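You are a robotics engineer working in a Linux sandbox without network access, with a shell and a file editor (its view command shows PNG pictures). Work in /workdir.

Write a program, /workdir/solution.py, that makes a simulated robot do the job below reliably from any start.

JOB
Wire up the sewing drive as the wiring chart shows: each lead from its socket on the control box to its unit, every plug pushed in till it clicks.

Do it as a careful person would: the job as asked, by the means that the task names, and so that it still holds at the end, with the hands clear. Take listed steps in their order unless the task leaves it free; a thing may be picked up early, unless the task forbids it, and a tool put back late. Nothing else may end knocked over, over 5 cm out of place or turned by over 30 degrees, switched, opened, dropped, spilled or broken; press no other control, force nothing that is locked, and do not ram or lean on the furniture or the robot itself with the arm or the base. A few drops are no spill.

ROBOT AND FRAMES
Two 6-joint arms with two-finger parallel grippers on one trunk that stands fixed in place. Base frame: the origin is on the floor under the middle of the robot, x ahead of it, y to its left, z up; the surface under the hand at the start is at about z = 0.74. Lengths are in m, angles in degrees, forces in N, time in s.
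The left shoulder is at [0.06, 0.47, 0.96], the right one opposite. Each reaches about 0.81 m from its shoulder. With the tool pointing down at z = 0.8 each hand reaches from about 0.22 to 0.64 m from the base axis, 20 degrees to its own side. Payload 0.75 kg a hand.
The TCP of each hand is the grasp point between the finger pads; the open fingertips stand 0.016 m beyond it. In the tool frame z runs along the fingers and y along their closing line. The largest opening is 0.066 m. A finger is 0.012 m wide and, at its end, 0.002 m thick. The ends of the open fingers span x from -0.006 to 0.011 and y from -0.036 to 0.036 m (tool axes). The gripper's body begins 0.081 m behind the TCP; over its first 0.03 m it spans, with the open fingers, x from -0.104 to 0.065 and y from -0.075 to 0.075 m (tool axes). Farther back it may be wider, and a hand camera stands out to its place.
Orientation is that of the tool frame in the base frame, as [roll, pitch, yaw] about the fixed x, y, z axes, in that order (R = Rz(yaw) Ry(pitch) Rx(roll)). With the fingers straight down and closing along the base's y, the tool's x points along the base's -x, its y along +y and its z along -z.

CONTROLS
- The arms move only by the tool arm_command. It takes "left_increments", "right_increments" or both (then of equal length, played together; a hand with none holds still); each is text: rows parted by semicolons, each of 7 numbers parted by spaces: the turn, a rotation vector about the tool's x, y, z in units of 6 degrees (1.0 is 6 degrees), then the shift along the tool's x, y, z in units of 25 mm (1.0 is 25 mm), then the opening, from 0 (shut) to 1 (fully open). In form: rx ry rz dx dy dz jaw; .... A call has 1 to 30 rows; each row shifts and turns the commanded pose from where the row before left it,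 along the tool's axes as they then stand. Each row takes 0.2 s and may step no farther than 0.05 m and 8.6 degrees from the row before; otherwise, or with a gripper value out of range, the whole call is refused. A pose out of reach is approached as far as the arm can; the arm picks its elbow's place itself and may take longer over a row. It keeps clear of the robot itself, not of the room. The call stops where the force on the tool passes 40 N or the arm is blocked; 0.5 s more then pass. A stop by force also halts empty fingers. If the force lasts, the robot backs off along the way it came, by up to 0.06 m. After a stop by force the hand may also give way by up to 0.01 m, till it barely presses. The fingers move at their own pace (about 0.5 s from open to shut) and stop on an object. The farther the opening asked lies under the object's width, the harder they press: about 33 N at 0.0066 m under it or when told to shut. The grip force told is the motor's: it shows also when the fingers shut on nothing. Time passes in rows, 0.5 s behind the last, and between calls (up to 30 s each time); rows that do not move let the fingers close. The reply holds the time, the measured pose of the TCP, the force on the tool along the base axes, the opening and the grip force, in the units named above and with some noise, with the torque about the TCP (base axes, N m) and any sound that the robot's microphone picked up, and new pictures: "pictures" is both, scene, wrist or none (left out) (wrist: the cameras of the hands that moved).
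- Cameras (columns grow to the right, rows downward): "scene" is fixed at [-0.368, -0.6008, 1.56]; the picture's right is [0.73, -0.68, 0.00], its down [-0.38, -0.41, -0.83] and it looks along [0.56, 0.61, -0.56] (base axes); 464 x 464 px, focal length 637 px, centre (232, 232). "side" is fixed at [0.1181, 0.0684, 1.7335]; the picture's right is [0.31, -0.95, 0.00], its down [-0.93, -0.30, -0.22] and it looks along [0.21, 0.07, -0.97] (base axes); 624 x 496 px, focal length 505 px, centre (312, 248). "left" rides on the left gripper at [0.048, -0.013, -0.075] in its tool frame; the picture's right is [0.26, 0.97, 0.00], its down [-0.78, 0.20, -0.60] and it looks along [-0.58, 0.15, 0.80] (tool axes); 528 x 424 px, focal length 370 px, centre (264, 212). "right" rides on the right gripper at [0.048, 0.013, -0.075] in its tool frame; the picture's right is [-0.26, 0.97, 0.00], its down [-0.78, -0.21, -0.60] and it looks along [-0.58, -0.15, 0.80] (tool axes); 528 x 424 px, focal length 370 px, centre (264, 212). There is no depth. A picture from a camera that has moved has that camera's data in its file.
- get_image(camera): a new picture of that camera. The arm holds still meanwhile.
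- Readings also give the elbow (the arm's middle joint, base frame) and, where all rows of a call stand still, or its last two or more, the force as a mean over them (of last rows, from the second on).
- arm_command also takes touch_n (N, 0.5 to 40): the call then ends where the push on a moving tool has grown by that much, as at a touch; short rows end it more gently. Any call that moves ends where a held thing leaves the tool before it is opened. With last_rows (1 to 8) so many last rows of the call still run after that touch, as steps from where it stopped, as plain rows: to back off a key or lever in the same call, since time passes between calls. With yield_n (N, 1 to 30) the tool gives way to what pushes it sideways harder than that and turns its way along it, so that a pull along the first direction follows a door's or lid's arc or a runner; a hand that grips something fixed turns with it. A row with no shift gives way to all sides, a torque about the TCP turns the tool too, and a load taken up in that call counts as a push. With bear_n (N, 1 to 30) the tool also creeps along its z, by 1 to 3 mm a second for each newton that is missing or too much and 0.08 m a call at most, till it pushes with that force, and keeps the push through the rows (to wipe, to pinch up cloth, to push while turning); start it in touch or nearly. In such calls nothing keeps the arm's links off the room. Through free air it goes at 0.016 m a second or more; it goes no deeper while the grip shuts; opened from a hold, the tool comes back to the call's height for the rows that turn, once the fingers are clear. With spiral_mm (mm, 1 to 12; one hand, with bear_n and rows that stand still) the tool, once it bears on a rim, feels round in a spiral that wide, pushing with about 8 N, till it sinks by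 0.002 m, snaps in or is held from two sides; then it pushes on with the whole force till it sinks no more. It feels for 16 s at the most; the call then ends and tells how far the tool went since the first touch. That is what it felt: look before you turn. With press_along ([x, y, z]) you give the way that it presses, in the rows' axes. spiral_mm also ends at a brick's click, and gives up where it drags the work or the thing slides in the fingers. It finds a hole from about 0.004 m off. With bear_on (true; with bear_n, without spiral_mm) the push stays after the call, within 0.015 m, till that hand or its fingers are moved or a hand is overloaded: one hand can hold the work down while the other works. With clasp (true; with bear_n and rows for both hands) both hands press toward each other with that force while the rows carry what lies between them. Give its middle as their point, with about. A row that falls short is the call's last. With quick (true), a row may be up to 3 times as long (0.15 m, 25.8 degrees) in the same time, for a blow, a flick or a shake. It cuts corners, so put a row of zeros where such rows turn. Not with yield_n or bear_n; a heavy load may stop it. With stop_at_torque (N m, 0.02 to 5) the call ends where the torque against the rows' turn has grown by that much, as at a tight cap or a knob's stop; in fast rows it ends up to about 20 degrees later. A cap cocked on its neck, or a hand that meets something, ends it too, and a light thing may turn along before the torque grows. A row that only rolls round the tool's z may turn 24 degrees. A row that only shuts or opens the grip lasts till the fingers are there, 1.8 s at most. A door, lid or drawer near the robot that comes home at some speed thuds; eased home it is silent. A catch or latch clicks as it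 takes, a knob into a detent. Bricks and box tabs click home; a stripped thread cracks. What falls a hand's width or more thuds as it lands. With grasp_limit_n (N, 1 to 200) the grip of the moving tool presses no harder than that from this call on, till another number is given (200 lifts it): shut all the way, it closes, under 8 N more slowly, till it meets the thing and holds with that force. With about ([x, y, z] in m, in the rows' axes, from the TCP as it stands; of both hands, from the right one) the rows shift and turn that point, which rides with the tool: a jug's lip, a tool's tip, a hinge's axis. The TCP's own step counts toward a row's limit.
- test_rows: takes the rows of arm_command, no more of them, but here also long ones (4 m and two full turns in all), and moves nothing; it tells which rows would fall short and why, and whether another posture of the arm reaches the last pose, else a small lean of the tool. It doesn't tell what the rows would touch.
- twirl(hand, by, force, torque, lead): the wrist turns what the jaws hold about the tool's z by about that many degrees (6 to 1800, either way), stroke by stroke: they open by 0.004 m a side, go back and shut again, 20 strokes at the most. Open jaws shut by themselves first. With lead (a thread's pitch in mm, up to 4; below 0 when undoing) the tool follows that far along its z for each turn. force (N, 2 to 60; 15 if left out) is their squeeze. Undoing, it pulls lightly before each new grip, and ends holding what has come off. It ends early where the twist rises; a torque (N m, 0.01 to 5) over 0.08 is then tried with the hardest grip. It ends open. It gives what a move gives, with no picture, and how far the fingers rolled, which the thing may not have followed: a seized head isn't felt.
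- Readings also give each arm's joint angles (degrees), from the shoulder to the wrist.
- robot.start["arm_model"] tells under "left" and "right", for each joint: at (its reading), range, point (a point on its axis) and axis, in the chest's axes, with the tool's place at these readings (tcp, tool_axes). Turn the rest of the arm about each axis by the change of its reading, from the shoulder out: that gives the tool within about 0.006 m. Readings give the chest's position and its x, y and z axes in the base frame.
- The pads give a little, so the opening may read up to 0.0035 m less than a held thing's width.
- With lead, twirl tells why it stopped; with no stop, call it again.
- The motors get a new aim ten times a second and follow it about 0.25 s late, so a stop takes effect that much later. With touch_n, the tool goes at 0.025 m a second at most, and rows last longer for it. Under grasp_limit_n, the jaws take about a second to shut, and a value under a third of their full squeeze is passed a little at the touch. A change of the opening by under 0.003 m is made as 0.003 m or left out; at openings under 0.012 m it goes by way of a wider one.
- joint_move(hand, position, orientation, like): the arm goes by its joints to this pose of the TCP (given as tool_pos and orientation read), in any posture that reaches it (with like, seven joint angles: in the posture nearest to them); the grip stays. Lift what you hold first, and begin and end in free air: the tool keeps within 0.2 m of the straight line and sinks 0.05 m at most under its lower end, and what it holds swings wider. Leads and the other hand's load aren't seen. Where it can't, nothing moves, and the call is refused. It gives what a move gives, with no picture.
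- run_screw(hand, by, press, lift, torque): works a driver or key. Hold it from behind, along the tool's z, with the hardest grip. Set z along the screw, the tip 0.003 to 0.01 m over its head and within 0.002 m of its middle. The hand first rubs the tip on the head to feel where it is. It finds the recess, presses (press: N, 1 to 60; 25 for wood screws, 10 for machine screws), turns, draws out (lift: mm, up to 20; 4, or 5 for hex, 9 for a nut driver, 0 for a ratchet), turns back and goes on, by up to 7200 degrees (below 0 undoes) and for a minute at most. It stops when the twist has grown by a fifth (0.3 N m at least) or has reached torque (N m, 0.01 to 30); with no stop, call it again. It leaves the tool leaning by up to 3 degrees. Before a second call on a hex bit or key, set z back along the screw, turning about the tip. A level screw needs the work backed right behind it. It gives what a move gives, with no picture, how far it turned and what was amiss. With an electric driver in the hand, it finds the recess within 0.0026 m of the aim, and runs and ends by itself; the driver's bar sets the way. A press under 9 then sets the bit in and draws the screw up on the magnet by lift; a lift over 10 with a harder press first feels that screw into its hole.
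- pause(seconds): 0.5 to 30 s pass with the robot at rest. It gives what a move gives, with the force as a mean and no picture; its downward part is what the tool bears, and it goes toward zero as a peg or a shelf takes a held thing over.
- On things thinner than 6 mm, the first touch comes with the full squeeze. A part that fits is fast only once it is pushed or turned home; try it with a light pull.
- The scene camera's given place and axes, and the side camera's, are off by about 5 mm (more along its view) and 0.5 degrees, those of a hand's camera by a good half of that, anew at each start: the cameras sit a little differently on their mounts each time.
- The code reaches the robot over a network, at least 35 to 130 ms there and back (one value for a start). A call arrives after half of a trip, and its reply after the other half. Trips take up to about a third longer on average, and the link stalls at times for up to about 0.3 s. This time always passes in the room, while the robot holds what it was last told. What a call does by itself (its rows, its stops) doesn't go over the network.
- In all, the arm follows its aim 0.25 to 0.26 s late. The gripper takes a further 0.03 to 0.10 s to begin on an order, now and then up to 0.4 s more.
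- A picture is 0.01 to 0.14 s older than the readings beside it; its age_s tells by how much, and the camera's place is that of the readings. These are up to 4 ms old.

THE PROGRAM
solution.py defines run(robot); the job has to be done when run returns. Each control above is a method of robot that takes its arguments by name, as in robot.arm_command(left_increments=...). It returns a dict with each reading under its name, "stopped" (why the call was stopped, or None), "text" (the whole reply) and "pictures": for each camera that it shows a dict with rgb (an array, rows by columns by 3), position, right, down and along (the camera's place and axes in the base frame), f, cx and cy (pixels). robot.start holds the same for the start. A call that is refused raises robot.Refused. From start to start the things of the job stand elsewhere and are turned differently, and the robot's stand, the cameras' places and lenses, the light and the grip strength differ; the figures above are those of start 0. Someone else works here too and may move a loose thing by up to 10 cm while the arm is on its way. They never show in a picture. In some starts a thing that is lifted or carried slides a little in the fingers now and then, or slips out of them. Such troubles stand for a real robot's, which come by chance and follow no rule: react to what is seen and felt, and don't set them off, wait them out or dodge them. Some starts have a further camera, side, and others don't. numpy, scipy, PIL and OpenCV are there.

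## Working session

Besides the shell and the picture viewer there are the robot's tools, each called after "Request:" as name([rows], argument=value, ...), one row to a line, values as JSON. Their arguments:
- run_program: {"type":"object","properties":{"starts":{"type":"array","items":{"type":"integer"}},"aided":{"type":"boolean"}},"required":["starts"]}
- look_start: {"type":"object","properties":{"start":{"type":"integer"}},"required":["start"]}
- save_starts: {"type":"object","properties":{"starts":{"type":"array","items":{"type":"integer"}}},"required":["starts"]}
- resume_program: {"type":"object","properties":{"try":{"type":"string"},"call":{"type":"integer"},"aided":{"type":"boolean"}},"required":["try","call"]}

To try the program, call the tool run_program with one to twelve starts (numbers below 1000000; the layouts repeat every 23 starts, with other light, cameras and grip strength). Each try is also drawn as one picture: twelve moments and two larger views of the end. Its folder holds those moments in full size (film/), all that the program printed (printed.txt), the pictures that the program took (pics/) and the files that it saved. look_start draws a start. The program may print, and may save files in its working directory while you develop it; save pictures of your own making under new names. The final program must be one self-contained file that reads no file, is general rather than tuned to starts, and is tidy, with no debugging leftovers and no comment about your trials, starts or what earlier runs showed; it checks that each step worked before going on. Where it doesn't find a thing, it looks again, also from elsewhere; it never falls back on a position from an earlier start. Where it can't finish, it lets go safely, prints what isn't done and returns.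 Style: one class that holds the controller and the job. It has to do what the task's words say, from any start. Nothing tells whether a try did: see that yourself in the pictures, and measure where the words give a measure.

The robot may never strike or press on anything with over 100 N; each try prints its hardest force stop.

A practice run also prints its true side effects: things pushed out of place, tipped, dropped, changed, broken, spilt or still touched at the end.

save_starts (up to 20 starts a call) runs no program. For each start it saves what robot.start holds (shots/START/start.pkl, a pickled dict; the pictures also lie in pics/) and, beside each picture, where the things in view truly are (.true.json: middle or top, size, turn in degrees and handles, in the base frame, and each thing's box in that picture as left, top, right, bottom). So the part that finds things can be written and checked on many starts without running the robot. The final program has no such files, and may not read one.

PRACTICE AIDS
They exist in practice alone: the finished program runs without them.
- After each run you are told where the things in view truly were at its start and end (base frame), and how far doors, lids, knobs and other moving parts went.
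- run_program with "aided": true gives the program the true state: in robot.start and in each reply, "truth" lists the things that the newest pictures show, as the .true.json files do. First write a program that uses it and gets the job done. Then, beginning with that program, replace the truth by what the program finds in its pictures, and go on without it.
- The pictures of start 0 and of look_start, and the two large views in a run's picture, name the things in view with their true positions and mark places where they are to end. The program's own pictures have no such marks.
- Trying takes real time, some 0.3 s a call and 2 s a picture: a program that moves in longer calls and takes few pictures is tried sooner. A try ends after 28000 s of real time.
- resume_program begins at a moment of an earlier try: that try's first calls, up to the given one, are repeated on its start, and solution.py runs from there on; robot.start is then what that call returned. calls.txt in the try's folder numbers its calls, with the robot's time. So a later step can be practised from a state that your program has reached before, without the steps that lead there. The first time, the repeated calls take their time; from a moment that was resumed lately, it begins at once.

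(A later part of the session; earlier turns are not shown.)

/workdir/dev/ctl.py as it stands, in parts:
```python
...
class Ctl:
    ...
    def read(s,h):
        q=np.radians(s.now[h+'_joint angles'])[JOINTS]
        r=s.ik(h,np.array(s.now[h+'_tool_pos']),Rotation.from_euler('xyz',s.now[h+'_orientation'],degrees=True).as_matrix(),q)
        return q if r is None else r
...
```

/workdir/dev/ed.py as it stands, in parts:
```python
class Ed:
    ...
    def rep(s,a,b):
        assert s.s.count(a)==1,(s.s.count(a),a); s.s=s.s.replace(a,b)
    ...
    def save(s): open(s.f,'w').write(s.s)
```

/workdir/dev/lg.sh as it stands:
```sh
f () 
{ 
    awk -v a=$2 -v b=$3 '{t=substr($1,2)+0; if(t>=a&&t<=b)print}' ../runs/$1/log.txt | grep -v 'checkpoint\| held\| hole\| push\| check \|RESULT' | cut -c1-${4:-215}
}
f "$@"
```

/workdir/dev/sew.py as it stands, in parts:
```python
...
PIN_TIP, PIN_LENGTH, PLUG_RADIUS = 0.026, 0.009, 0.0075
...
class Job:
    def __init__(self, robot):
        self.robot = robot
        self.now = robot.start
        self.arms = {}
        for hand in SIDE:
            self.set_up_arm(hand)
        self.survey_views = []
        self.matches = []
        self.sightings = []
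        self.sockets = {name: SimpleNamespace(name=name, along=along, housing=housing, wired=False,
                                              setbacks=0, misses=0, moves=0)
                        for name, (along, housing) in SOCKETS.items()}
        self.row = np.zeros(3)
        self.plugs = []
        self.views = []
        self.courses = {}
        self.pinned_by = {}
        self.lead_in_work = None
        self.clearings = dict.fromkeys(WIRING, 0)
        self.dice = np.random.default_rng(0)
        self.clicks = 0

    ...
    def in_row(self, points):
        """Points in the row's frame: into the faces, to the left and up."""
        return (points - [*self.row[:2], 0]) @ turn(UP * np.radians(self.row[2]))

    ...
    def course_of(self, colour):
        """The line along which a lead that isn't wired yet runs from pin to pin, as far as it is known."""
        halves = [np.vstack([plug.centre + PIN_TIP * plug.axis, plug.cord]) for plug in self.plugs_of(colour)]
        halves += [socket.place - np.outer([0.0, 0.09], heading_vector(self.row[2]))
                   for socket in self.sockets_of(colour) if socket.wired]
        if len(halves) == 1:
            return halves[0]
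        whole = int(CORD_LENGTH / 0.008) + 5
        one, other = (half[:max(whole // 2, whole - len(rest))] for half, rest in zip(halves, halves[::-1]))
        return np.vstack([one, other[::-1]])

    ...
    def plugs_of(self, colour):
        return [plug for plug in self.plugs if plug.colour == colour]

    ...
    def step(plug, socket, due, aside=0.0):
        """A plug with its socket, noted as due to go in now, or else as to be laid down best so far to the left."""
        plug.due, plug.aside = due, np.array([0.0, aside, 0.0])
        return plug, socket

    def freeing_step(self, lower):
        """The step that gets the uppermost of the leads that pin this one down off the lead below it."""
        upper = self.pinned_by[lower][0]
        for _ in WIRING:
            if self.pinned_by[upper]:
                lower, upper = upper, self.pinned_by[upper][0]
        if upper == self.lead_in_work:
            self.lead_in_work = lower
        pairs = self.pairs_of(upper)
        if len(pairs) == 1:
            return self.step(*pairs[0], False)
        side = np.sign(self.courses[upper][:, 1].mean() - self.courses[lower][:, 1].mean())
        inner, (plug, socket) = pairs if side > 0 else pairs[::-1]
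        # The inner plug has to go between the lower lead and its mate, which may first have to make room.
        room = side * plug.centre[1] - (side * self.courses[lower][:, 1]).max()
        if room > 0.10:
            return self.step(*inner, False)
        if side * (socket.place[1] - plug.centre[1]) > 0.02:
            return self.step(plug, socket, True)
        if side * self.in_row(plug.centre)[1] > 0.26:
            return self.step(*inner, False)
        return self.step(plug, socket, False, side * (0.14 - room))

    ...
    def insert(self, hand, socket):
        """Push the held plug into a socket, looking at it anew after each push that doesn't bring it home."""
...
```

```bash
cd /workdir/dev; cat plan.py; bash lg.sh 032_start18 0 770 230 | grep -v checkpoint | head -70; python3 plan.py 3 032s18:0,1,2,3,4,9
```

```text
# plan.py cols run:k,k ... : what the planner would do at these scans
from harness import *; from mont import *
ims=[]; COL=dict(red=(120,0,0),green=(0,70,0),yellow=(110,90,0),purple=(60,0,110))
for a in sys.argv[2:]:
    run,ks=a.split(':'); name=run.replace('s','_start'); j,V=replay(name)
    for k in eval('['+ks+']'):
        if k>=len(scans(name)): continue
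        t=at_scan(j,V,name,k); detect(j); im,P=top_image(j,j.views); j.lead_in_work=None; j.clearings=dict.fromkeys(WIRING,0); txt=''
        for c,l in j.courses.items(): cv2.polylines(im,[P(l)],False,COL[c],1,cv2.LINE_AA)
        if j.plugs:
            for p in j.plugs: j.map_round(p)
            p,s=j.next_step(); g=j.best_grasp(SIDE,p,s); cv2.circle(im,tuple(P(p.centre).tolist()),22,(0,0,255),2)
            txt=f"{j.lead_in_work[0]}: {s.name[:2] if p.due else 'park'} "+' '.join(u[0]+'>'+a[0] for a,b in j.pinned_by.items() for u in b)
            if g is None: txt+=' NOGRASP'
            else:
                txt+=f" {g.hand[0]} {'direct' if g.socket else 'body' if g.by_body else 'cord'} {g.cost:.1f}"
                if g.by_body and not g.socket:
                    H=NS(centre=(p.centre-g.tcp)@g.axes,axis=p.axis@g.axes); tcp,A=j.best_spot(g.hand,H,p,s); L=NS(centre=tcp+A@H.centre,axis=A@H.axis); m=j.mate_of(p)
                    cv2.line(im,*map(tuple,P(L.centre+np.outer([-.013,.017],L.axis)).tolist()),(0,0,255),8)
                    if m: cv2.polylines(im,[P(course_between(L,m))],False,(0,0,255),1,cv2.LINE_AA)
        cv2.putText(im,f'{run} k{k} '+txt,(5,332),0,.7,(255,0,255),2); ims.append(im)
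    del V,j
c=int(sys.argv[1]); mont(ims,c,'/workdir/v/a.png',min(1,1560/740/c))
[74] drive True [0.5028 0.1026 0.1375] 60 pics 21
[74] left [-0.38  0.14 -0.16  1.65 -1.16 -4.93  0.11  0.16 -0.19] [-2.2796  1.0592  2.1524] [0.42 1.5  1.08 0.45 0.33 0.69]
[74] right [-0.83 -0.02 -0.09  2.56 -1.6   0.57 -0.12  0.16 -0.16] [ 3.6333 -0.4534 -3.8562] [0.44 1.6  0.5  0.56 0.26 0.3 ]
[121] scan True pic 29 [('r', 418, 227, -10), ('y', 424, 188, -13), ('r', 401, 129, -10), ('p', 455, 44, -9), ('p', 440, -53, -9), ('y', 446, 285, -12), ('g', 384, 29, -13), ('g', 360, -68, -14)]
[121] WORK red [0.402 0.129 0.747] -> __ [0.503 0.124 0.782] for yellow {'g': ['p'], 'y': ['r']} aside -0.09
[136]  grip True left body cost 0.01 yaw -10 lean 10 roll 0 along -2 w 28 depth 6.1 draw [ 0. -0.] pic 30 w 0.0134 moved [ 0.  -0.1  0.4] z 7.7 tilt 0.3 miss [ 0.6 -0.2  1.3]
[146]  laid at [0.308 0.101 0.749] -20
[185] scan True pic 40 [('r', 309, 100, -33), ('r', 418, 226, -6), ('p', 440, -53, -9), ('y', 424, 187, -13), ('p', 455, 44, -9), ('y', 446, 285, -12), ('g', 384, 28, -13), ('g', 360, -68, -14)]
[185] WORK red [0.309 0.1   0.747] -> __ [0.503 0.124 0.782] for yellow {'g': ['p'], 'y': ['r']} aside -0.06
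[202]  grip True left body cost 0.01 yaw -34 lean 10 roll 0 along -2 w 28 depth 6.1 draw [ 0. -0.] pic 42 w 0.0134 moved [-0.  -0.4  0.4] z 7.7 tilt 0.4 miss [0.  2.3 0.6]
[210]  laid at [0.308 0.102 0.748] -20
[249] scan True pic 52 [('r', 309, 97, -38), ('r', 416, 225, -8), ('y', 424, 188, -12), ('p', 440, -54, -9), ('p', 455, 44, -9), ('y', 446, 285, -12), ('g', 384, 29, -13), ('g', 360, -68, -13)]
[249] WORK red [0.31  0.098 0.747] -> __ [0.503 0.124 0.782] for yellow {'g': ['p'], 'y': ['r']} aside -0.06
[266]  grip True left body cost 0.01 yaw -38 lean 10 roll 0 along -2 w 28 depth 6.1 draw [ 0. -0.] pic 54 w 0.0134 moved [-0.4 -0.4  0.2] z 7.6 tilt 0.2 miss [-0.4  0.8  0.1]
[274]  laid at [0.308 0.105 0.748] -20
[312] scan True pic 64 [('r', 416, 225, -9), ('y', 424, 188, -13), ('p', 440, -54, -9), ('p', 455, 44, -9), ('r', 309, 103, -34), ('y', 446, 285, -12), ('g', 360, -68, -15), ('g', 384, 28, -14)]
[312] WORK red [0.309 0.104 0.747] -> __ [0.503 0.124 0.782] for yellow {'g': ['p'], 'y': ['r']} aside -0.06
[327]  grip True left body cost 0.01 yaw -34 lean 10 roll 0 along -2 w 28 depth 6.1 draw [ 0. -0.] pic 65 w 0.0134 moved [-0.1 -0.3  0.4] z 7.8 tilt 0.2 miss [ 0.8 -0.7  0.1]
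[336]  laid at [0.309 0.102 0.749] -20
[374] scan True pic 75 [('p', 440, -53, -9), ('r', 416, 225, -10), ('r', 310, 102, -34), ('p', 455, 45, -8), ('y', 424, 188, -12), ('y', 446, 285, -12), ('g', 384, 29, -13), ('g', 360, -67, -13)]
[374] WORK red [0.31  0.102 0.747] -> __ [0.503 0.124 0.782] for yellow {'g': ['p'], 'y': ['r']} aside -0.06
[391]  grip True left body cost 0.01 yaw -34 lean 10 roll -0 along -2 w 28 depth 6.2 draw [ 0. -0.] pic 77 w 0.0134 moved [-0.2 -0.3  0.3] z 7.8 tilt 0.2 miss [ 0.5 -0.  -0.3]
[399]  laid at [0.309 0.102 0.75 ] -20
[437] scan True pic 87 [('r', 416, 225, -10), ('r', 309, 100, -34), ('y', 424, 187, -13), ('p', 455, 44, -9), ('p', 439, -53, -8), ('y', 446, 285, -12), ('g', 384, 29, -13), ('g', 359, -68, -14)]
[437] WORK red [0.31  0.101 0.747] -> __ [0.503 0.124 0.782] for yellow {'g': ['p'], 'y': ['r']} aside -0.06
[453]  grip True left body cost 0.01 yaw -35 lean 10 roll -0 along -2 w 28 depth 6.1 draw [ 0. -0.] pic 89 w 0.0134 moved [-0.  -0.3  0.3] z 7.7 tilt 0.4 miss [1.  0.1 1.1]
[461]  laid at [0.309 0.102 0.749] -20
[499] scan True pic 99 [('r', 416, 224, -10), ('y', 424, 188, -13), ('r', 309, 100, -34), ('p', 440, -54, -9), ('p', 455, 45, -8), ('y', 446, 285, -12), ('g', 384, 29, -13), ('g', 360, -67, -13)]
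[499] WORK red [0.309 0.1   0.747] -> __ [0.503 0.124 0.782] for yellow {'g': ['p'], 'y': ['r']} aside -0.06
[518]  grip True left body cost 0.01 yaw -35 lean 10 roll 0 along -2 w 28 depth 6.1 draw [ 0. -0.] pic 101 w 0.0134 moved [-0.1 -0.2  0.4] z 7.8 tilt 0.3 miss [-1.   0.4 -0.5]
[526]  laid at [0.309 0.101 0.749] -20
[564] scan True pic 111 [('r', 309, 98, -36), ('r', 415, 225, -10), ('p', 440, -53, -9), ('p', 455, 44, -9), ('y', 424, 188, -13), ('y', 446, 285, -12), ('g', 384, 29, -13), ('g', 360, -68, -13)]
[564] WORK red [0.309 0.099 0.747] -> __ [0.503 0.124 0.782] for yellow {'g': ['p'], 'y': ['r']} aside -0.06
[581]  grip True left body cost 0.01 yaw -36 lean 10 roll -0 along -2 w 28 depth 6.1 draw [ 0. -0.] pic 113 w 0.0134 moved [-0.2 -0.2  0.5] z 7.9 tilt 0.4 miss [ 1.   1.4 -0.1]
[589]  laid at [0.309 0.101 0.75 ] -20
[627] scan True pic 123 [('r', 309, 97, -37), ('r', 416, 225, -10), ('p', 439, -54, -9), ('y', 424, 188, -13), ('p', 455, 44, -9), ('y', 446, 285, -12), ('g', 359, -67, -13), ('g', 384, 28, -13)]
[627] WORK red [0.309 0.098 0.747] -> __ [0.503 0.124 0.782] for yellow {'g': ['p'], 'y': ['r']} aside -0.06
[644]  grip True left body cost 0.01 yaw -38 lean 10 roll 0 along -2 w 28 depth 6.2 draw [ 0. -0.] pic 125 w 0.0134 moved [-0.1 -0.4  0.3] z 7.7 tilt 0.2 miss [1.  0.6 0.8]
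[652]  laid at [0.309 0.101 0.749] -20
[690] scan True pic 135 [('r', 309, 99, -34), ('r', 415, 225, -10), ('y', 424, 188, -12), ('p', 455, 44, -9), ('p', 440, -54, -9), ('y', 446, 285, -12), ('g', 384, 29, -13), ('g', 360, -68, -13)]
[690] WORK yellow [0.425 0.188 0.747] -> C [0.503 0.082 0.782] for yellow {'g': ['p'], 'y': ['r']} aside 0.00
[707]  grip True left body cost 0.43 yaw -13 lean 10 roll 0 along 4 w 28 depth 6.1 draw [39. -9.] pic 137 w 0.0134 moved [ 0.3 -0.5  0.1] z 7.5 tilt 0.6 miss [-0.9  0.6 -0.1]
[721]  laid at [0.338 0.141 0.75 ] 0
[759] scan True pic 147 [('y', 348, 133, -30), ('r', 310, 98, -42), ('y', 445, 282, 1), ('r', 409, 225, -18), ('p', 455, 44, -9), ('p', 440, -54, -9), ('g', 384, 29, -13), ('g', 359, -68, -15)]
[759] WORK yellow [0.348 0.134 0.747] -> C [0.503 0.082 0.782] for yellow {'g': ['p'], 'y': ['r']} aside 0.00
```

View /workdir/v/a.png

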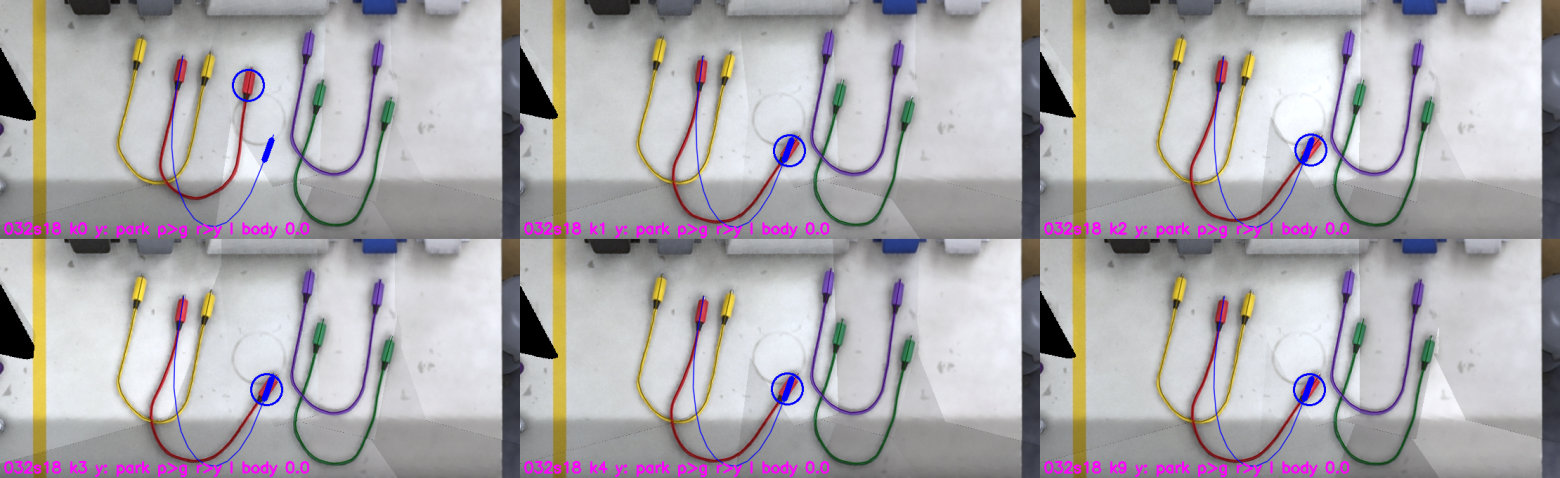

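```bash
cd /workdir/dev; bash lg.sh 032_start0 215 300 250 | grep -v checkpoint; bash lg.sh 032_start16 100 490 200 | grep -E "WORK|laid|grip"; python3 plan.py 3 032s16:0,1,2,3,4,5,6 032s14:2,3
```

```text
[220] scan True pic 44 [('p', 403, 66, 37), ('r', 407, 144, -42), ('y', 372, 400, 19), ('g', 346, -92, 34), ('y', 354, 322, 34), ('p', 466, -12, 37), ('g', 403, -174, 33)]
[220] WORK red [0.408 0.144 0.747] -> B [0.5   0.125 0.782] for red {'y': ['r']} aside 0.00
[234]  grip True left direct cost 0.33 yaw -44 lean 18 roll 0 along 0 w 28 depth 5.7 draw [ 0. -0.] pic 45 w 0.0137 moved [-0.8 -0.4  0.3] z 7.8 tilt 0.1 miss [ 1.9 -1.5  1.2]
[253]  laid at [0.291 0.224 0.749] 20
[294] scan True pic 58 [('r', 293, 219, -31), ('p', 404, 67, 37), ('y', 358, 332, 29), ('g', 346, -92, 34), ('y', 369, 398, 13), ('g', 402, -175, 33), ('p', 465, -12, 37)]
[294] WORK red [0.294 0.22  0.747] -> B [0.5   0.125 0.782] for red {'y': ['r']} aside 0.00
[109] WORK yellow [0.437 0.229 0.747] -> __ [0.497 0.029 0.782] for red {} aside 0.00
[125]  grip True left body cost 0.28 yaw -3 lean 20 roll 0 along 4 w 28 depth 5.6 draw [ 0. -0.] pic 26 w 0.0137 moved [-1.   0.5  0.8] z 8.1 tilt 0.8 miss [ 0.5 -0.2 -0.5]
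[137]  laid at [0.302 0.23  0.748] 20
[161] WORK red [0.442 0.17  0.747] -> MOTOR [0.496 0.3   0.782] for red {} aside 0.00
[177]  grip True left direct cost 0.04 yaw 6 lean 22 roll 0 along 0 w 28 depth 5.5 draw [0. 0.] pic 33 w 0.0137 moved [-1.2  0.3  0.5] z 7.9 tilt 0.5 miss [ 1.6 -1.5  0.1]
[243] WORK yellow [0.362 0.305 0.747] -> __ [0.496 0.21  0.782] for red {'r': ['y']} aside 0.14
[261]  grip True left CORD cost 2.32 yaw -1 lean 0 roll 0 along -33 w 21 depth 5.7 draw [-50.   1.] pic 46 w 0.0046 moved [0.2 0.  0.4] z 7.7 tilt 0.8 miss [ 0.5  0.7 -0.1]
[304] WORK yellow [0.312 0.306 0.747] -> __ [0.496 0.21  0.782] for red {'r': ['y']} aside 0.13
[319]  grip True left body cost 0.11 yaw -5 lean 0 roll 8 along -2 w 28 depth 4.7 draw [ 0. -0.] pic 57 w 0.0137 moved [-0.4 -0.5  0.6] z 8.1 tilt 1.7 miss [ 1.6 -0.2  0.1]
[329]  laid at [0.378 0.331 0.749] 21
[368] WORK yellow [0.307 0.227 0.747] -> __ [0.497 0.029 0.782] for red {'r': ['y']} aside 0.00
[385]  grip True left body cost 0.75 yaw 8 lean 10 roll 8 along -8 w 28 depth 3.8 draw [-30.  -0.] pic 69 w 0.0137 moved [-0.1  0.5  0.3] z 7.7 tilt 0.9 miss [ 1.3 -0.2  0.3]
[396]  laid at [0.286 0.23  0.748] 20
[435] WORK yellow [0.294 0.225 0.747] -> __ [0.497 0.029 0.782] for red {'r': ['y']} aside 0.00
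[451]  grip True left body cost 0.33 yaw -4 lean 0 roll -0 along -2 w 28 depth 6.9 draw [-20.   1.] pic 81 w 0.0137 moved [-0.5  0.1  0.4] z 7.8 tilt 1.1 miss [ 0.2  1.3 -0.3]
[462]  laid at [0.286 0.231 0.749] -20
[486] WORK red [0.443 0.094 0.747] -> B [0.496 0.071 0.782] for red {} aside 0.00
```

View /workdir/v/a.png

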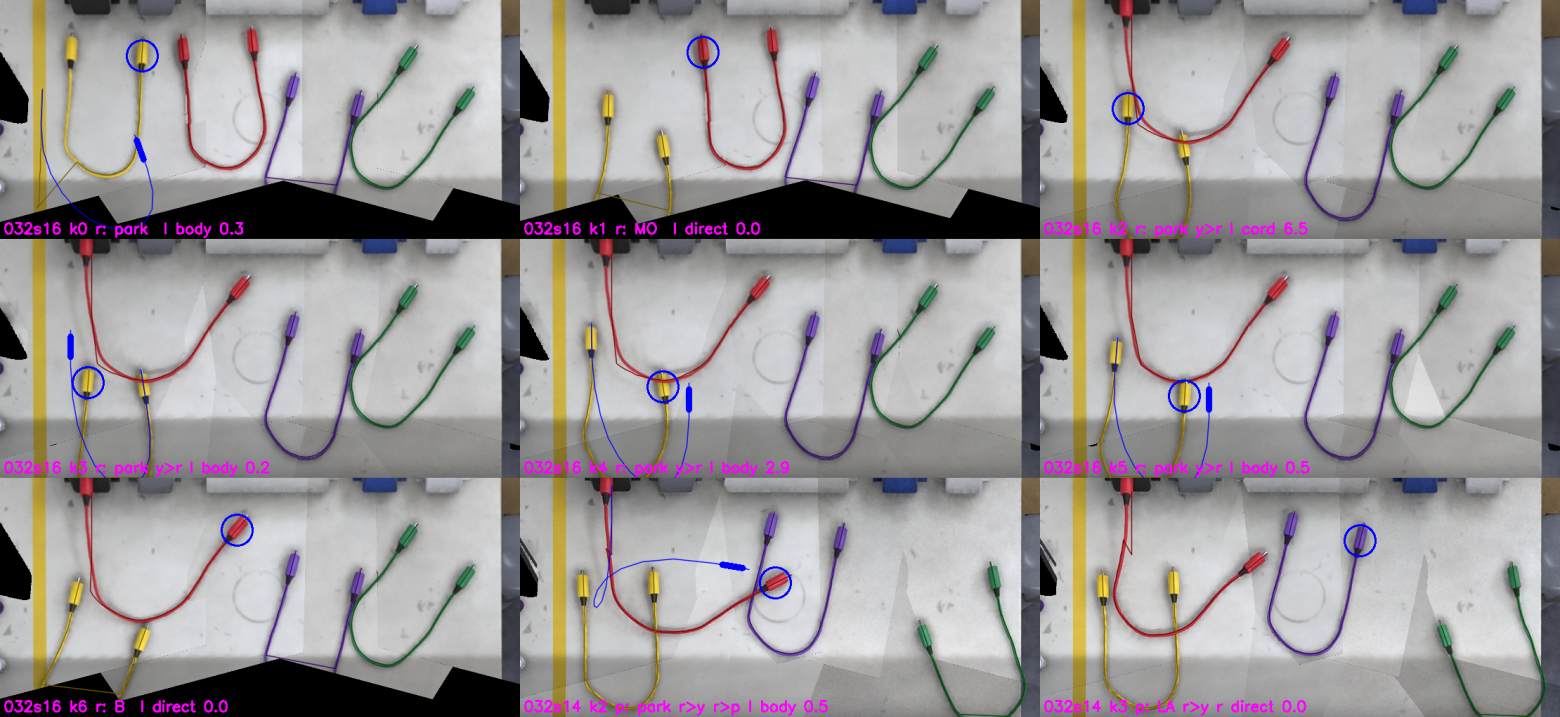

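```bash
cd /workdir/dev; cat lg.sh; sed -n '/^\[220\]/,/^\[294\]/p' ../runs/032_start0/log.txt | cut -c1-200 | grep -v checkpoint; cat > edge.py <<'E'
import sys,glob,re,numpy as np
for d in sorted(sum([glob.glob(f'/workdir/runs/{a}*') for a in sys.argv[1:]],[])):
    L=open(d+'/log.txt').read().split('\n'); row=[float(x) for x in re.search(r'\[ *([-\d.]+) +([-\d.]+) +([-\d.]+) *\]',[l for l in L if ' drive ' in l][0][5:]).groups()]
    S=[eval(l[l.index('[(') :]) for l in L if ' scan ' in l and '[(' in l]
    y=lambda S:[p[2]-row[1]*1e3 for s in S for p in s]; x=lambda S:[p[1]-row[0]*1e3 for s in S for p in s]
    print(d[-12:],'row %.2f %.2f'%tuple(row[:2]),'start y %.0f %.0f'%(min(y(S[:1])),max(y(S[:1]))),'all y %.0f %.0f'%(min(y(S)),max(y(S))),'x %.0f'%min(x(S)))
E
python3 edge.py 030 032
```

```text
f () 
{ 
    awk -v a=$2 -v b=$3 '{t=substr($1,2)+0; if(t>=a&&t<=b)print}' ../runs/$1/log.txt | grep -v 'checkpoint\| held\| hole\| push\| check \|RESULT' | cut -c1-${4:-215}
}
f "$@"
[220] scan True pic 44 [('p', 403, 66, 37), ('r', 407, 144, -42), ('y', 372, 400, 19), ('g', 346, -92, 34), ('y', 354, 322, 34), ('p', 466, -12, 37), ('g', 403, -174, 33)]
[220] WORK red [0.408 0.144 0.747] -> B [0.5   0.125 0.782] for red {'y': ['r']} aside 0.00
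[234]  grip True left direct cost 0.33 yaw -44 lean 18 roll 0 along 0 w 28 depth 5.7 draw [ 0. -0.] pic 45 w 0.0137 moved [-0.8 -0.4  0.3] z 7.8 tilt 0.1 miss [ 1.9 -1.5  1.2]
[237]  held [ 6.8 -1.3 10.6] lean 17.6 yaw -0.8 world [0.3915 0.1556 0.8095] -44.0 89.9 [] pic 46
[243]  held [ 7.  -1.4 11. ] lean 13.2 yaw -0.2 world [0.4476 0.1253 0.7799] 1.5 94.1 [] pic 47
[243]  hole None roll -0
[253]  laid at [0.291 0.224 0.749] 20
[262]  check B False  depth None pics 48 49
[265] RESULT False SETBACK
[294] scan True pic 58 [('r', 293, 219, -31), ('p', 404, 67, 37), ('y', 358, 332, 29), ('g', 346, -92, 34), ('y', 369, 398, 13), ('g', 402, -175, 33), ('p', 465, -12, 37)]
/030_start11 row 0.49 -0.10 start y -265 259 all y -265 259 x -206
s/030_start2 row 0.50 -0.05 start y -271 286 all y -271 286 x -208
s/030_start3 row 0.44 0.00 start y -176 284 all y -282 284 x -167
s/030_start9 row 0.50 0.05 start y -285 301 all y -285 301 x -208
s/032_start0 row 0.50 0.10 start y -279 300 all y -279 300 x -207
/032_start12 row 0.50 0.05 start y -293 177 all y -294 177 x -211
/032_start13 row 0.49 -0.10 start y -277 299 all y -277 299 x -209
/032_start14 row 0.50 0.05 start y -301 291 all y -301 306 x -209
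/032_start15 row 0.50 -0.05 start y -273 175 all y -274 204 x -210
/032_start16 row 0.50 0.05 start y -279 321 all y -279 321 x -212
/032_start17 row 0.45 0.05 start y -272 294 all y -272 294 x -185
/032_start18 row 0.50 0.10 start y -171 182 all y -200 194 x -211
```

```bash
cd /workdir/dev; cat ed.py; python3 - <<'E'
from ed import Ed
e=Ed('sew.py')
e.rep("setbacks=0, misses=0, moves=0)","setbacks=0, misses=0, moves=0, made_room=False)")
e.rep('''        """The line along which a lead that isn't wired yet runs from pin to pin, as far as it is known."""
        halves = [np.vstack([plug.centre + PIN_TIP * plug.axis, plug.cord]) for plug in self.plugs_of(colour)]''',
'''        """The line along which a lead that isn't wired yet runs from plug to plug, as far as it is known."""
        halves = [np.vstack([plug.centre + 0.005 * plug.axis, plug.cord]) for plug in self.plugs_of(colour)]''')
e.rep('''        if room > 0.10:
            return self.step(*inner, False)
        if side * (socket.place[1] - plug.centre[1]) > 0.02:
            return self.step(plug, socket, True)
        if side * self.in_row(plug.centre)[1] > 0.26:
            return self.step(*inner, False)
        return self.step(plug, socket, False, side * (0.14 - room))''',
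'''        if room <= 0.10 and side * (socket.place[1] - plug.centre[1]) > 0.02:
            return self.step(plug, socket, True)
        socket.made_room = room <= 0.10 and side * self.in_row(plug.centre)[1] < 0.26 and not socket.made_room
        return self.step(plug, socket, False, side * (0.14 - room)) if socket.made_room else self.step(*inner, False)''')
e.save()
E
cat > /tmp/t18.py <<'E'
import sys; sys.path.insert(0,'/workdir/dev')
E
sed -i 's/j.lead_in_work=None; j.clearings/j.lead_in_work=None; [setattr(s,"made_room",bool(os.environ.get("MR"))) for s in j.sockets.values()]; j.clearings/; s/^from harness import \*; from mont import \*/from harness import *; from mont import *; import os/' plan.py; MR=1 python3 plan.py 3 032s18:1 032s16:2,4
```

```text
class Ed:
    def __init__(s,f): s.f=f; s.s=open(f).read()
    def rep(s,a,b):
        assert s.s.count(a)==1,(s.s.count(a),a); s.s=s.s.replace(a,b)
    def between(s,a,b,new):
        assert s.s.count(a)==1,(s.s.count(a),a)
        i=s.s.index(a); k=s.s.index(b,i) if b else len(s.s); s.s=s.s[:i]+new+s.s[k:]
    def save(s): open(s.f,'w').write(s.s)
```

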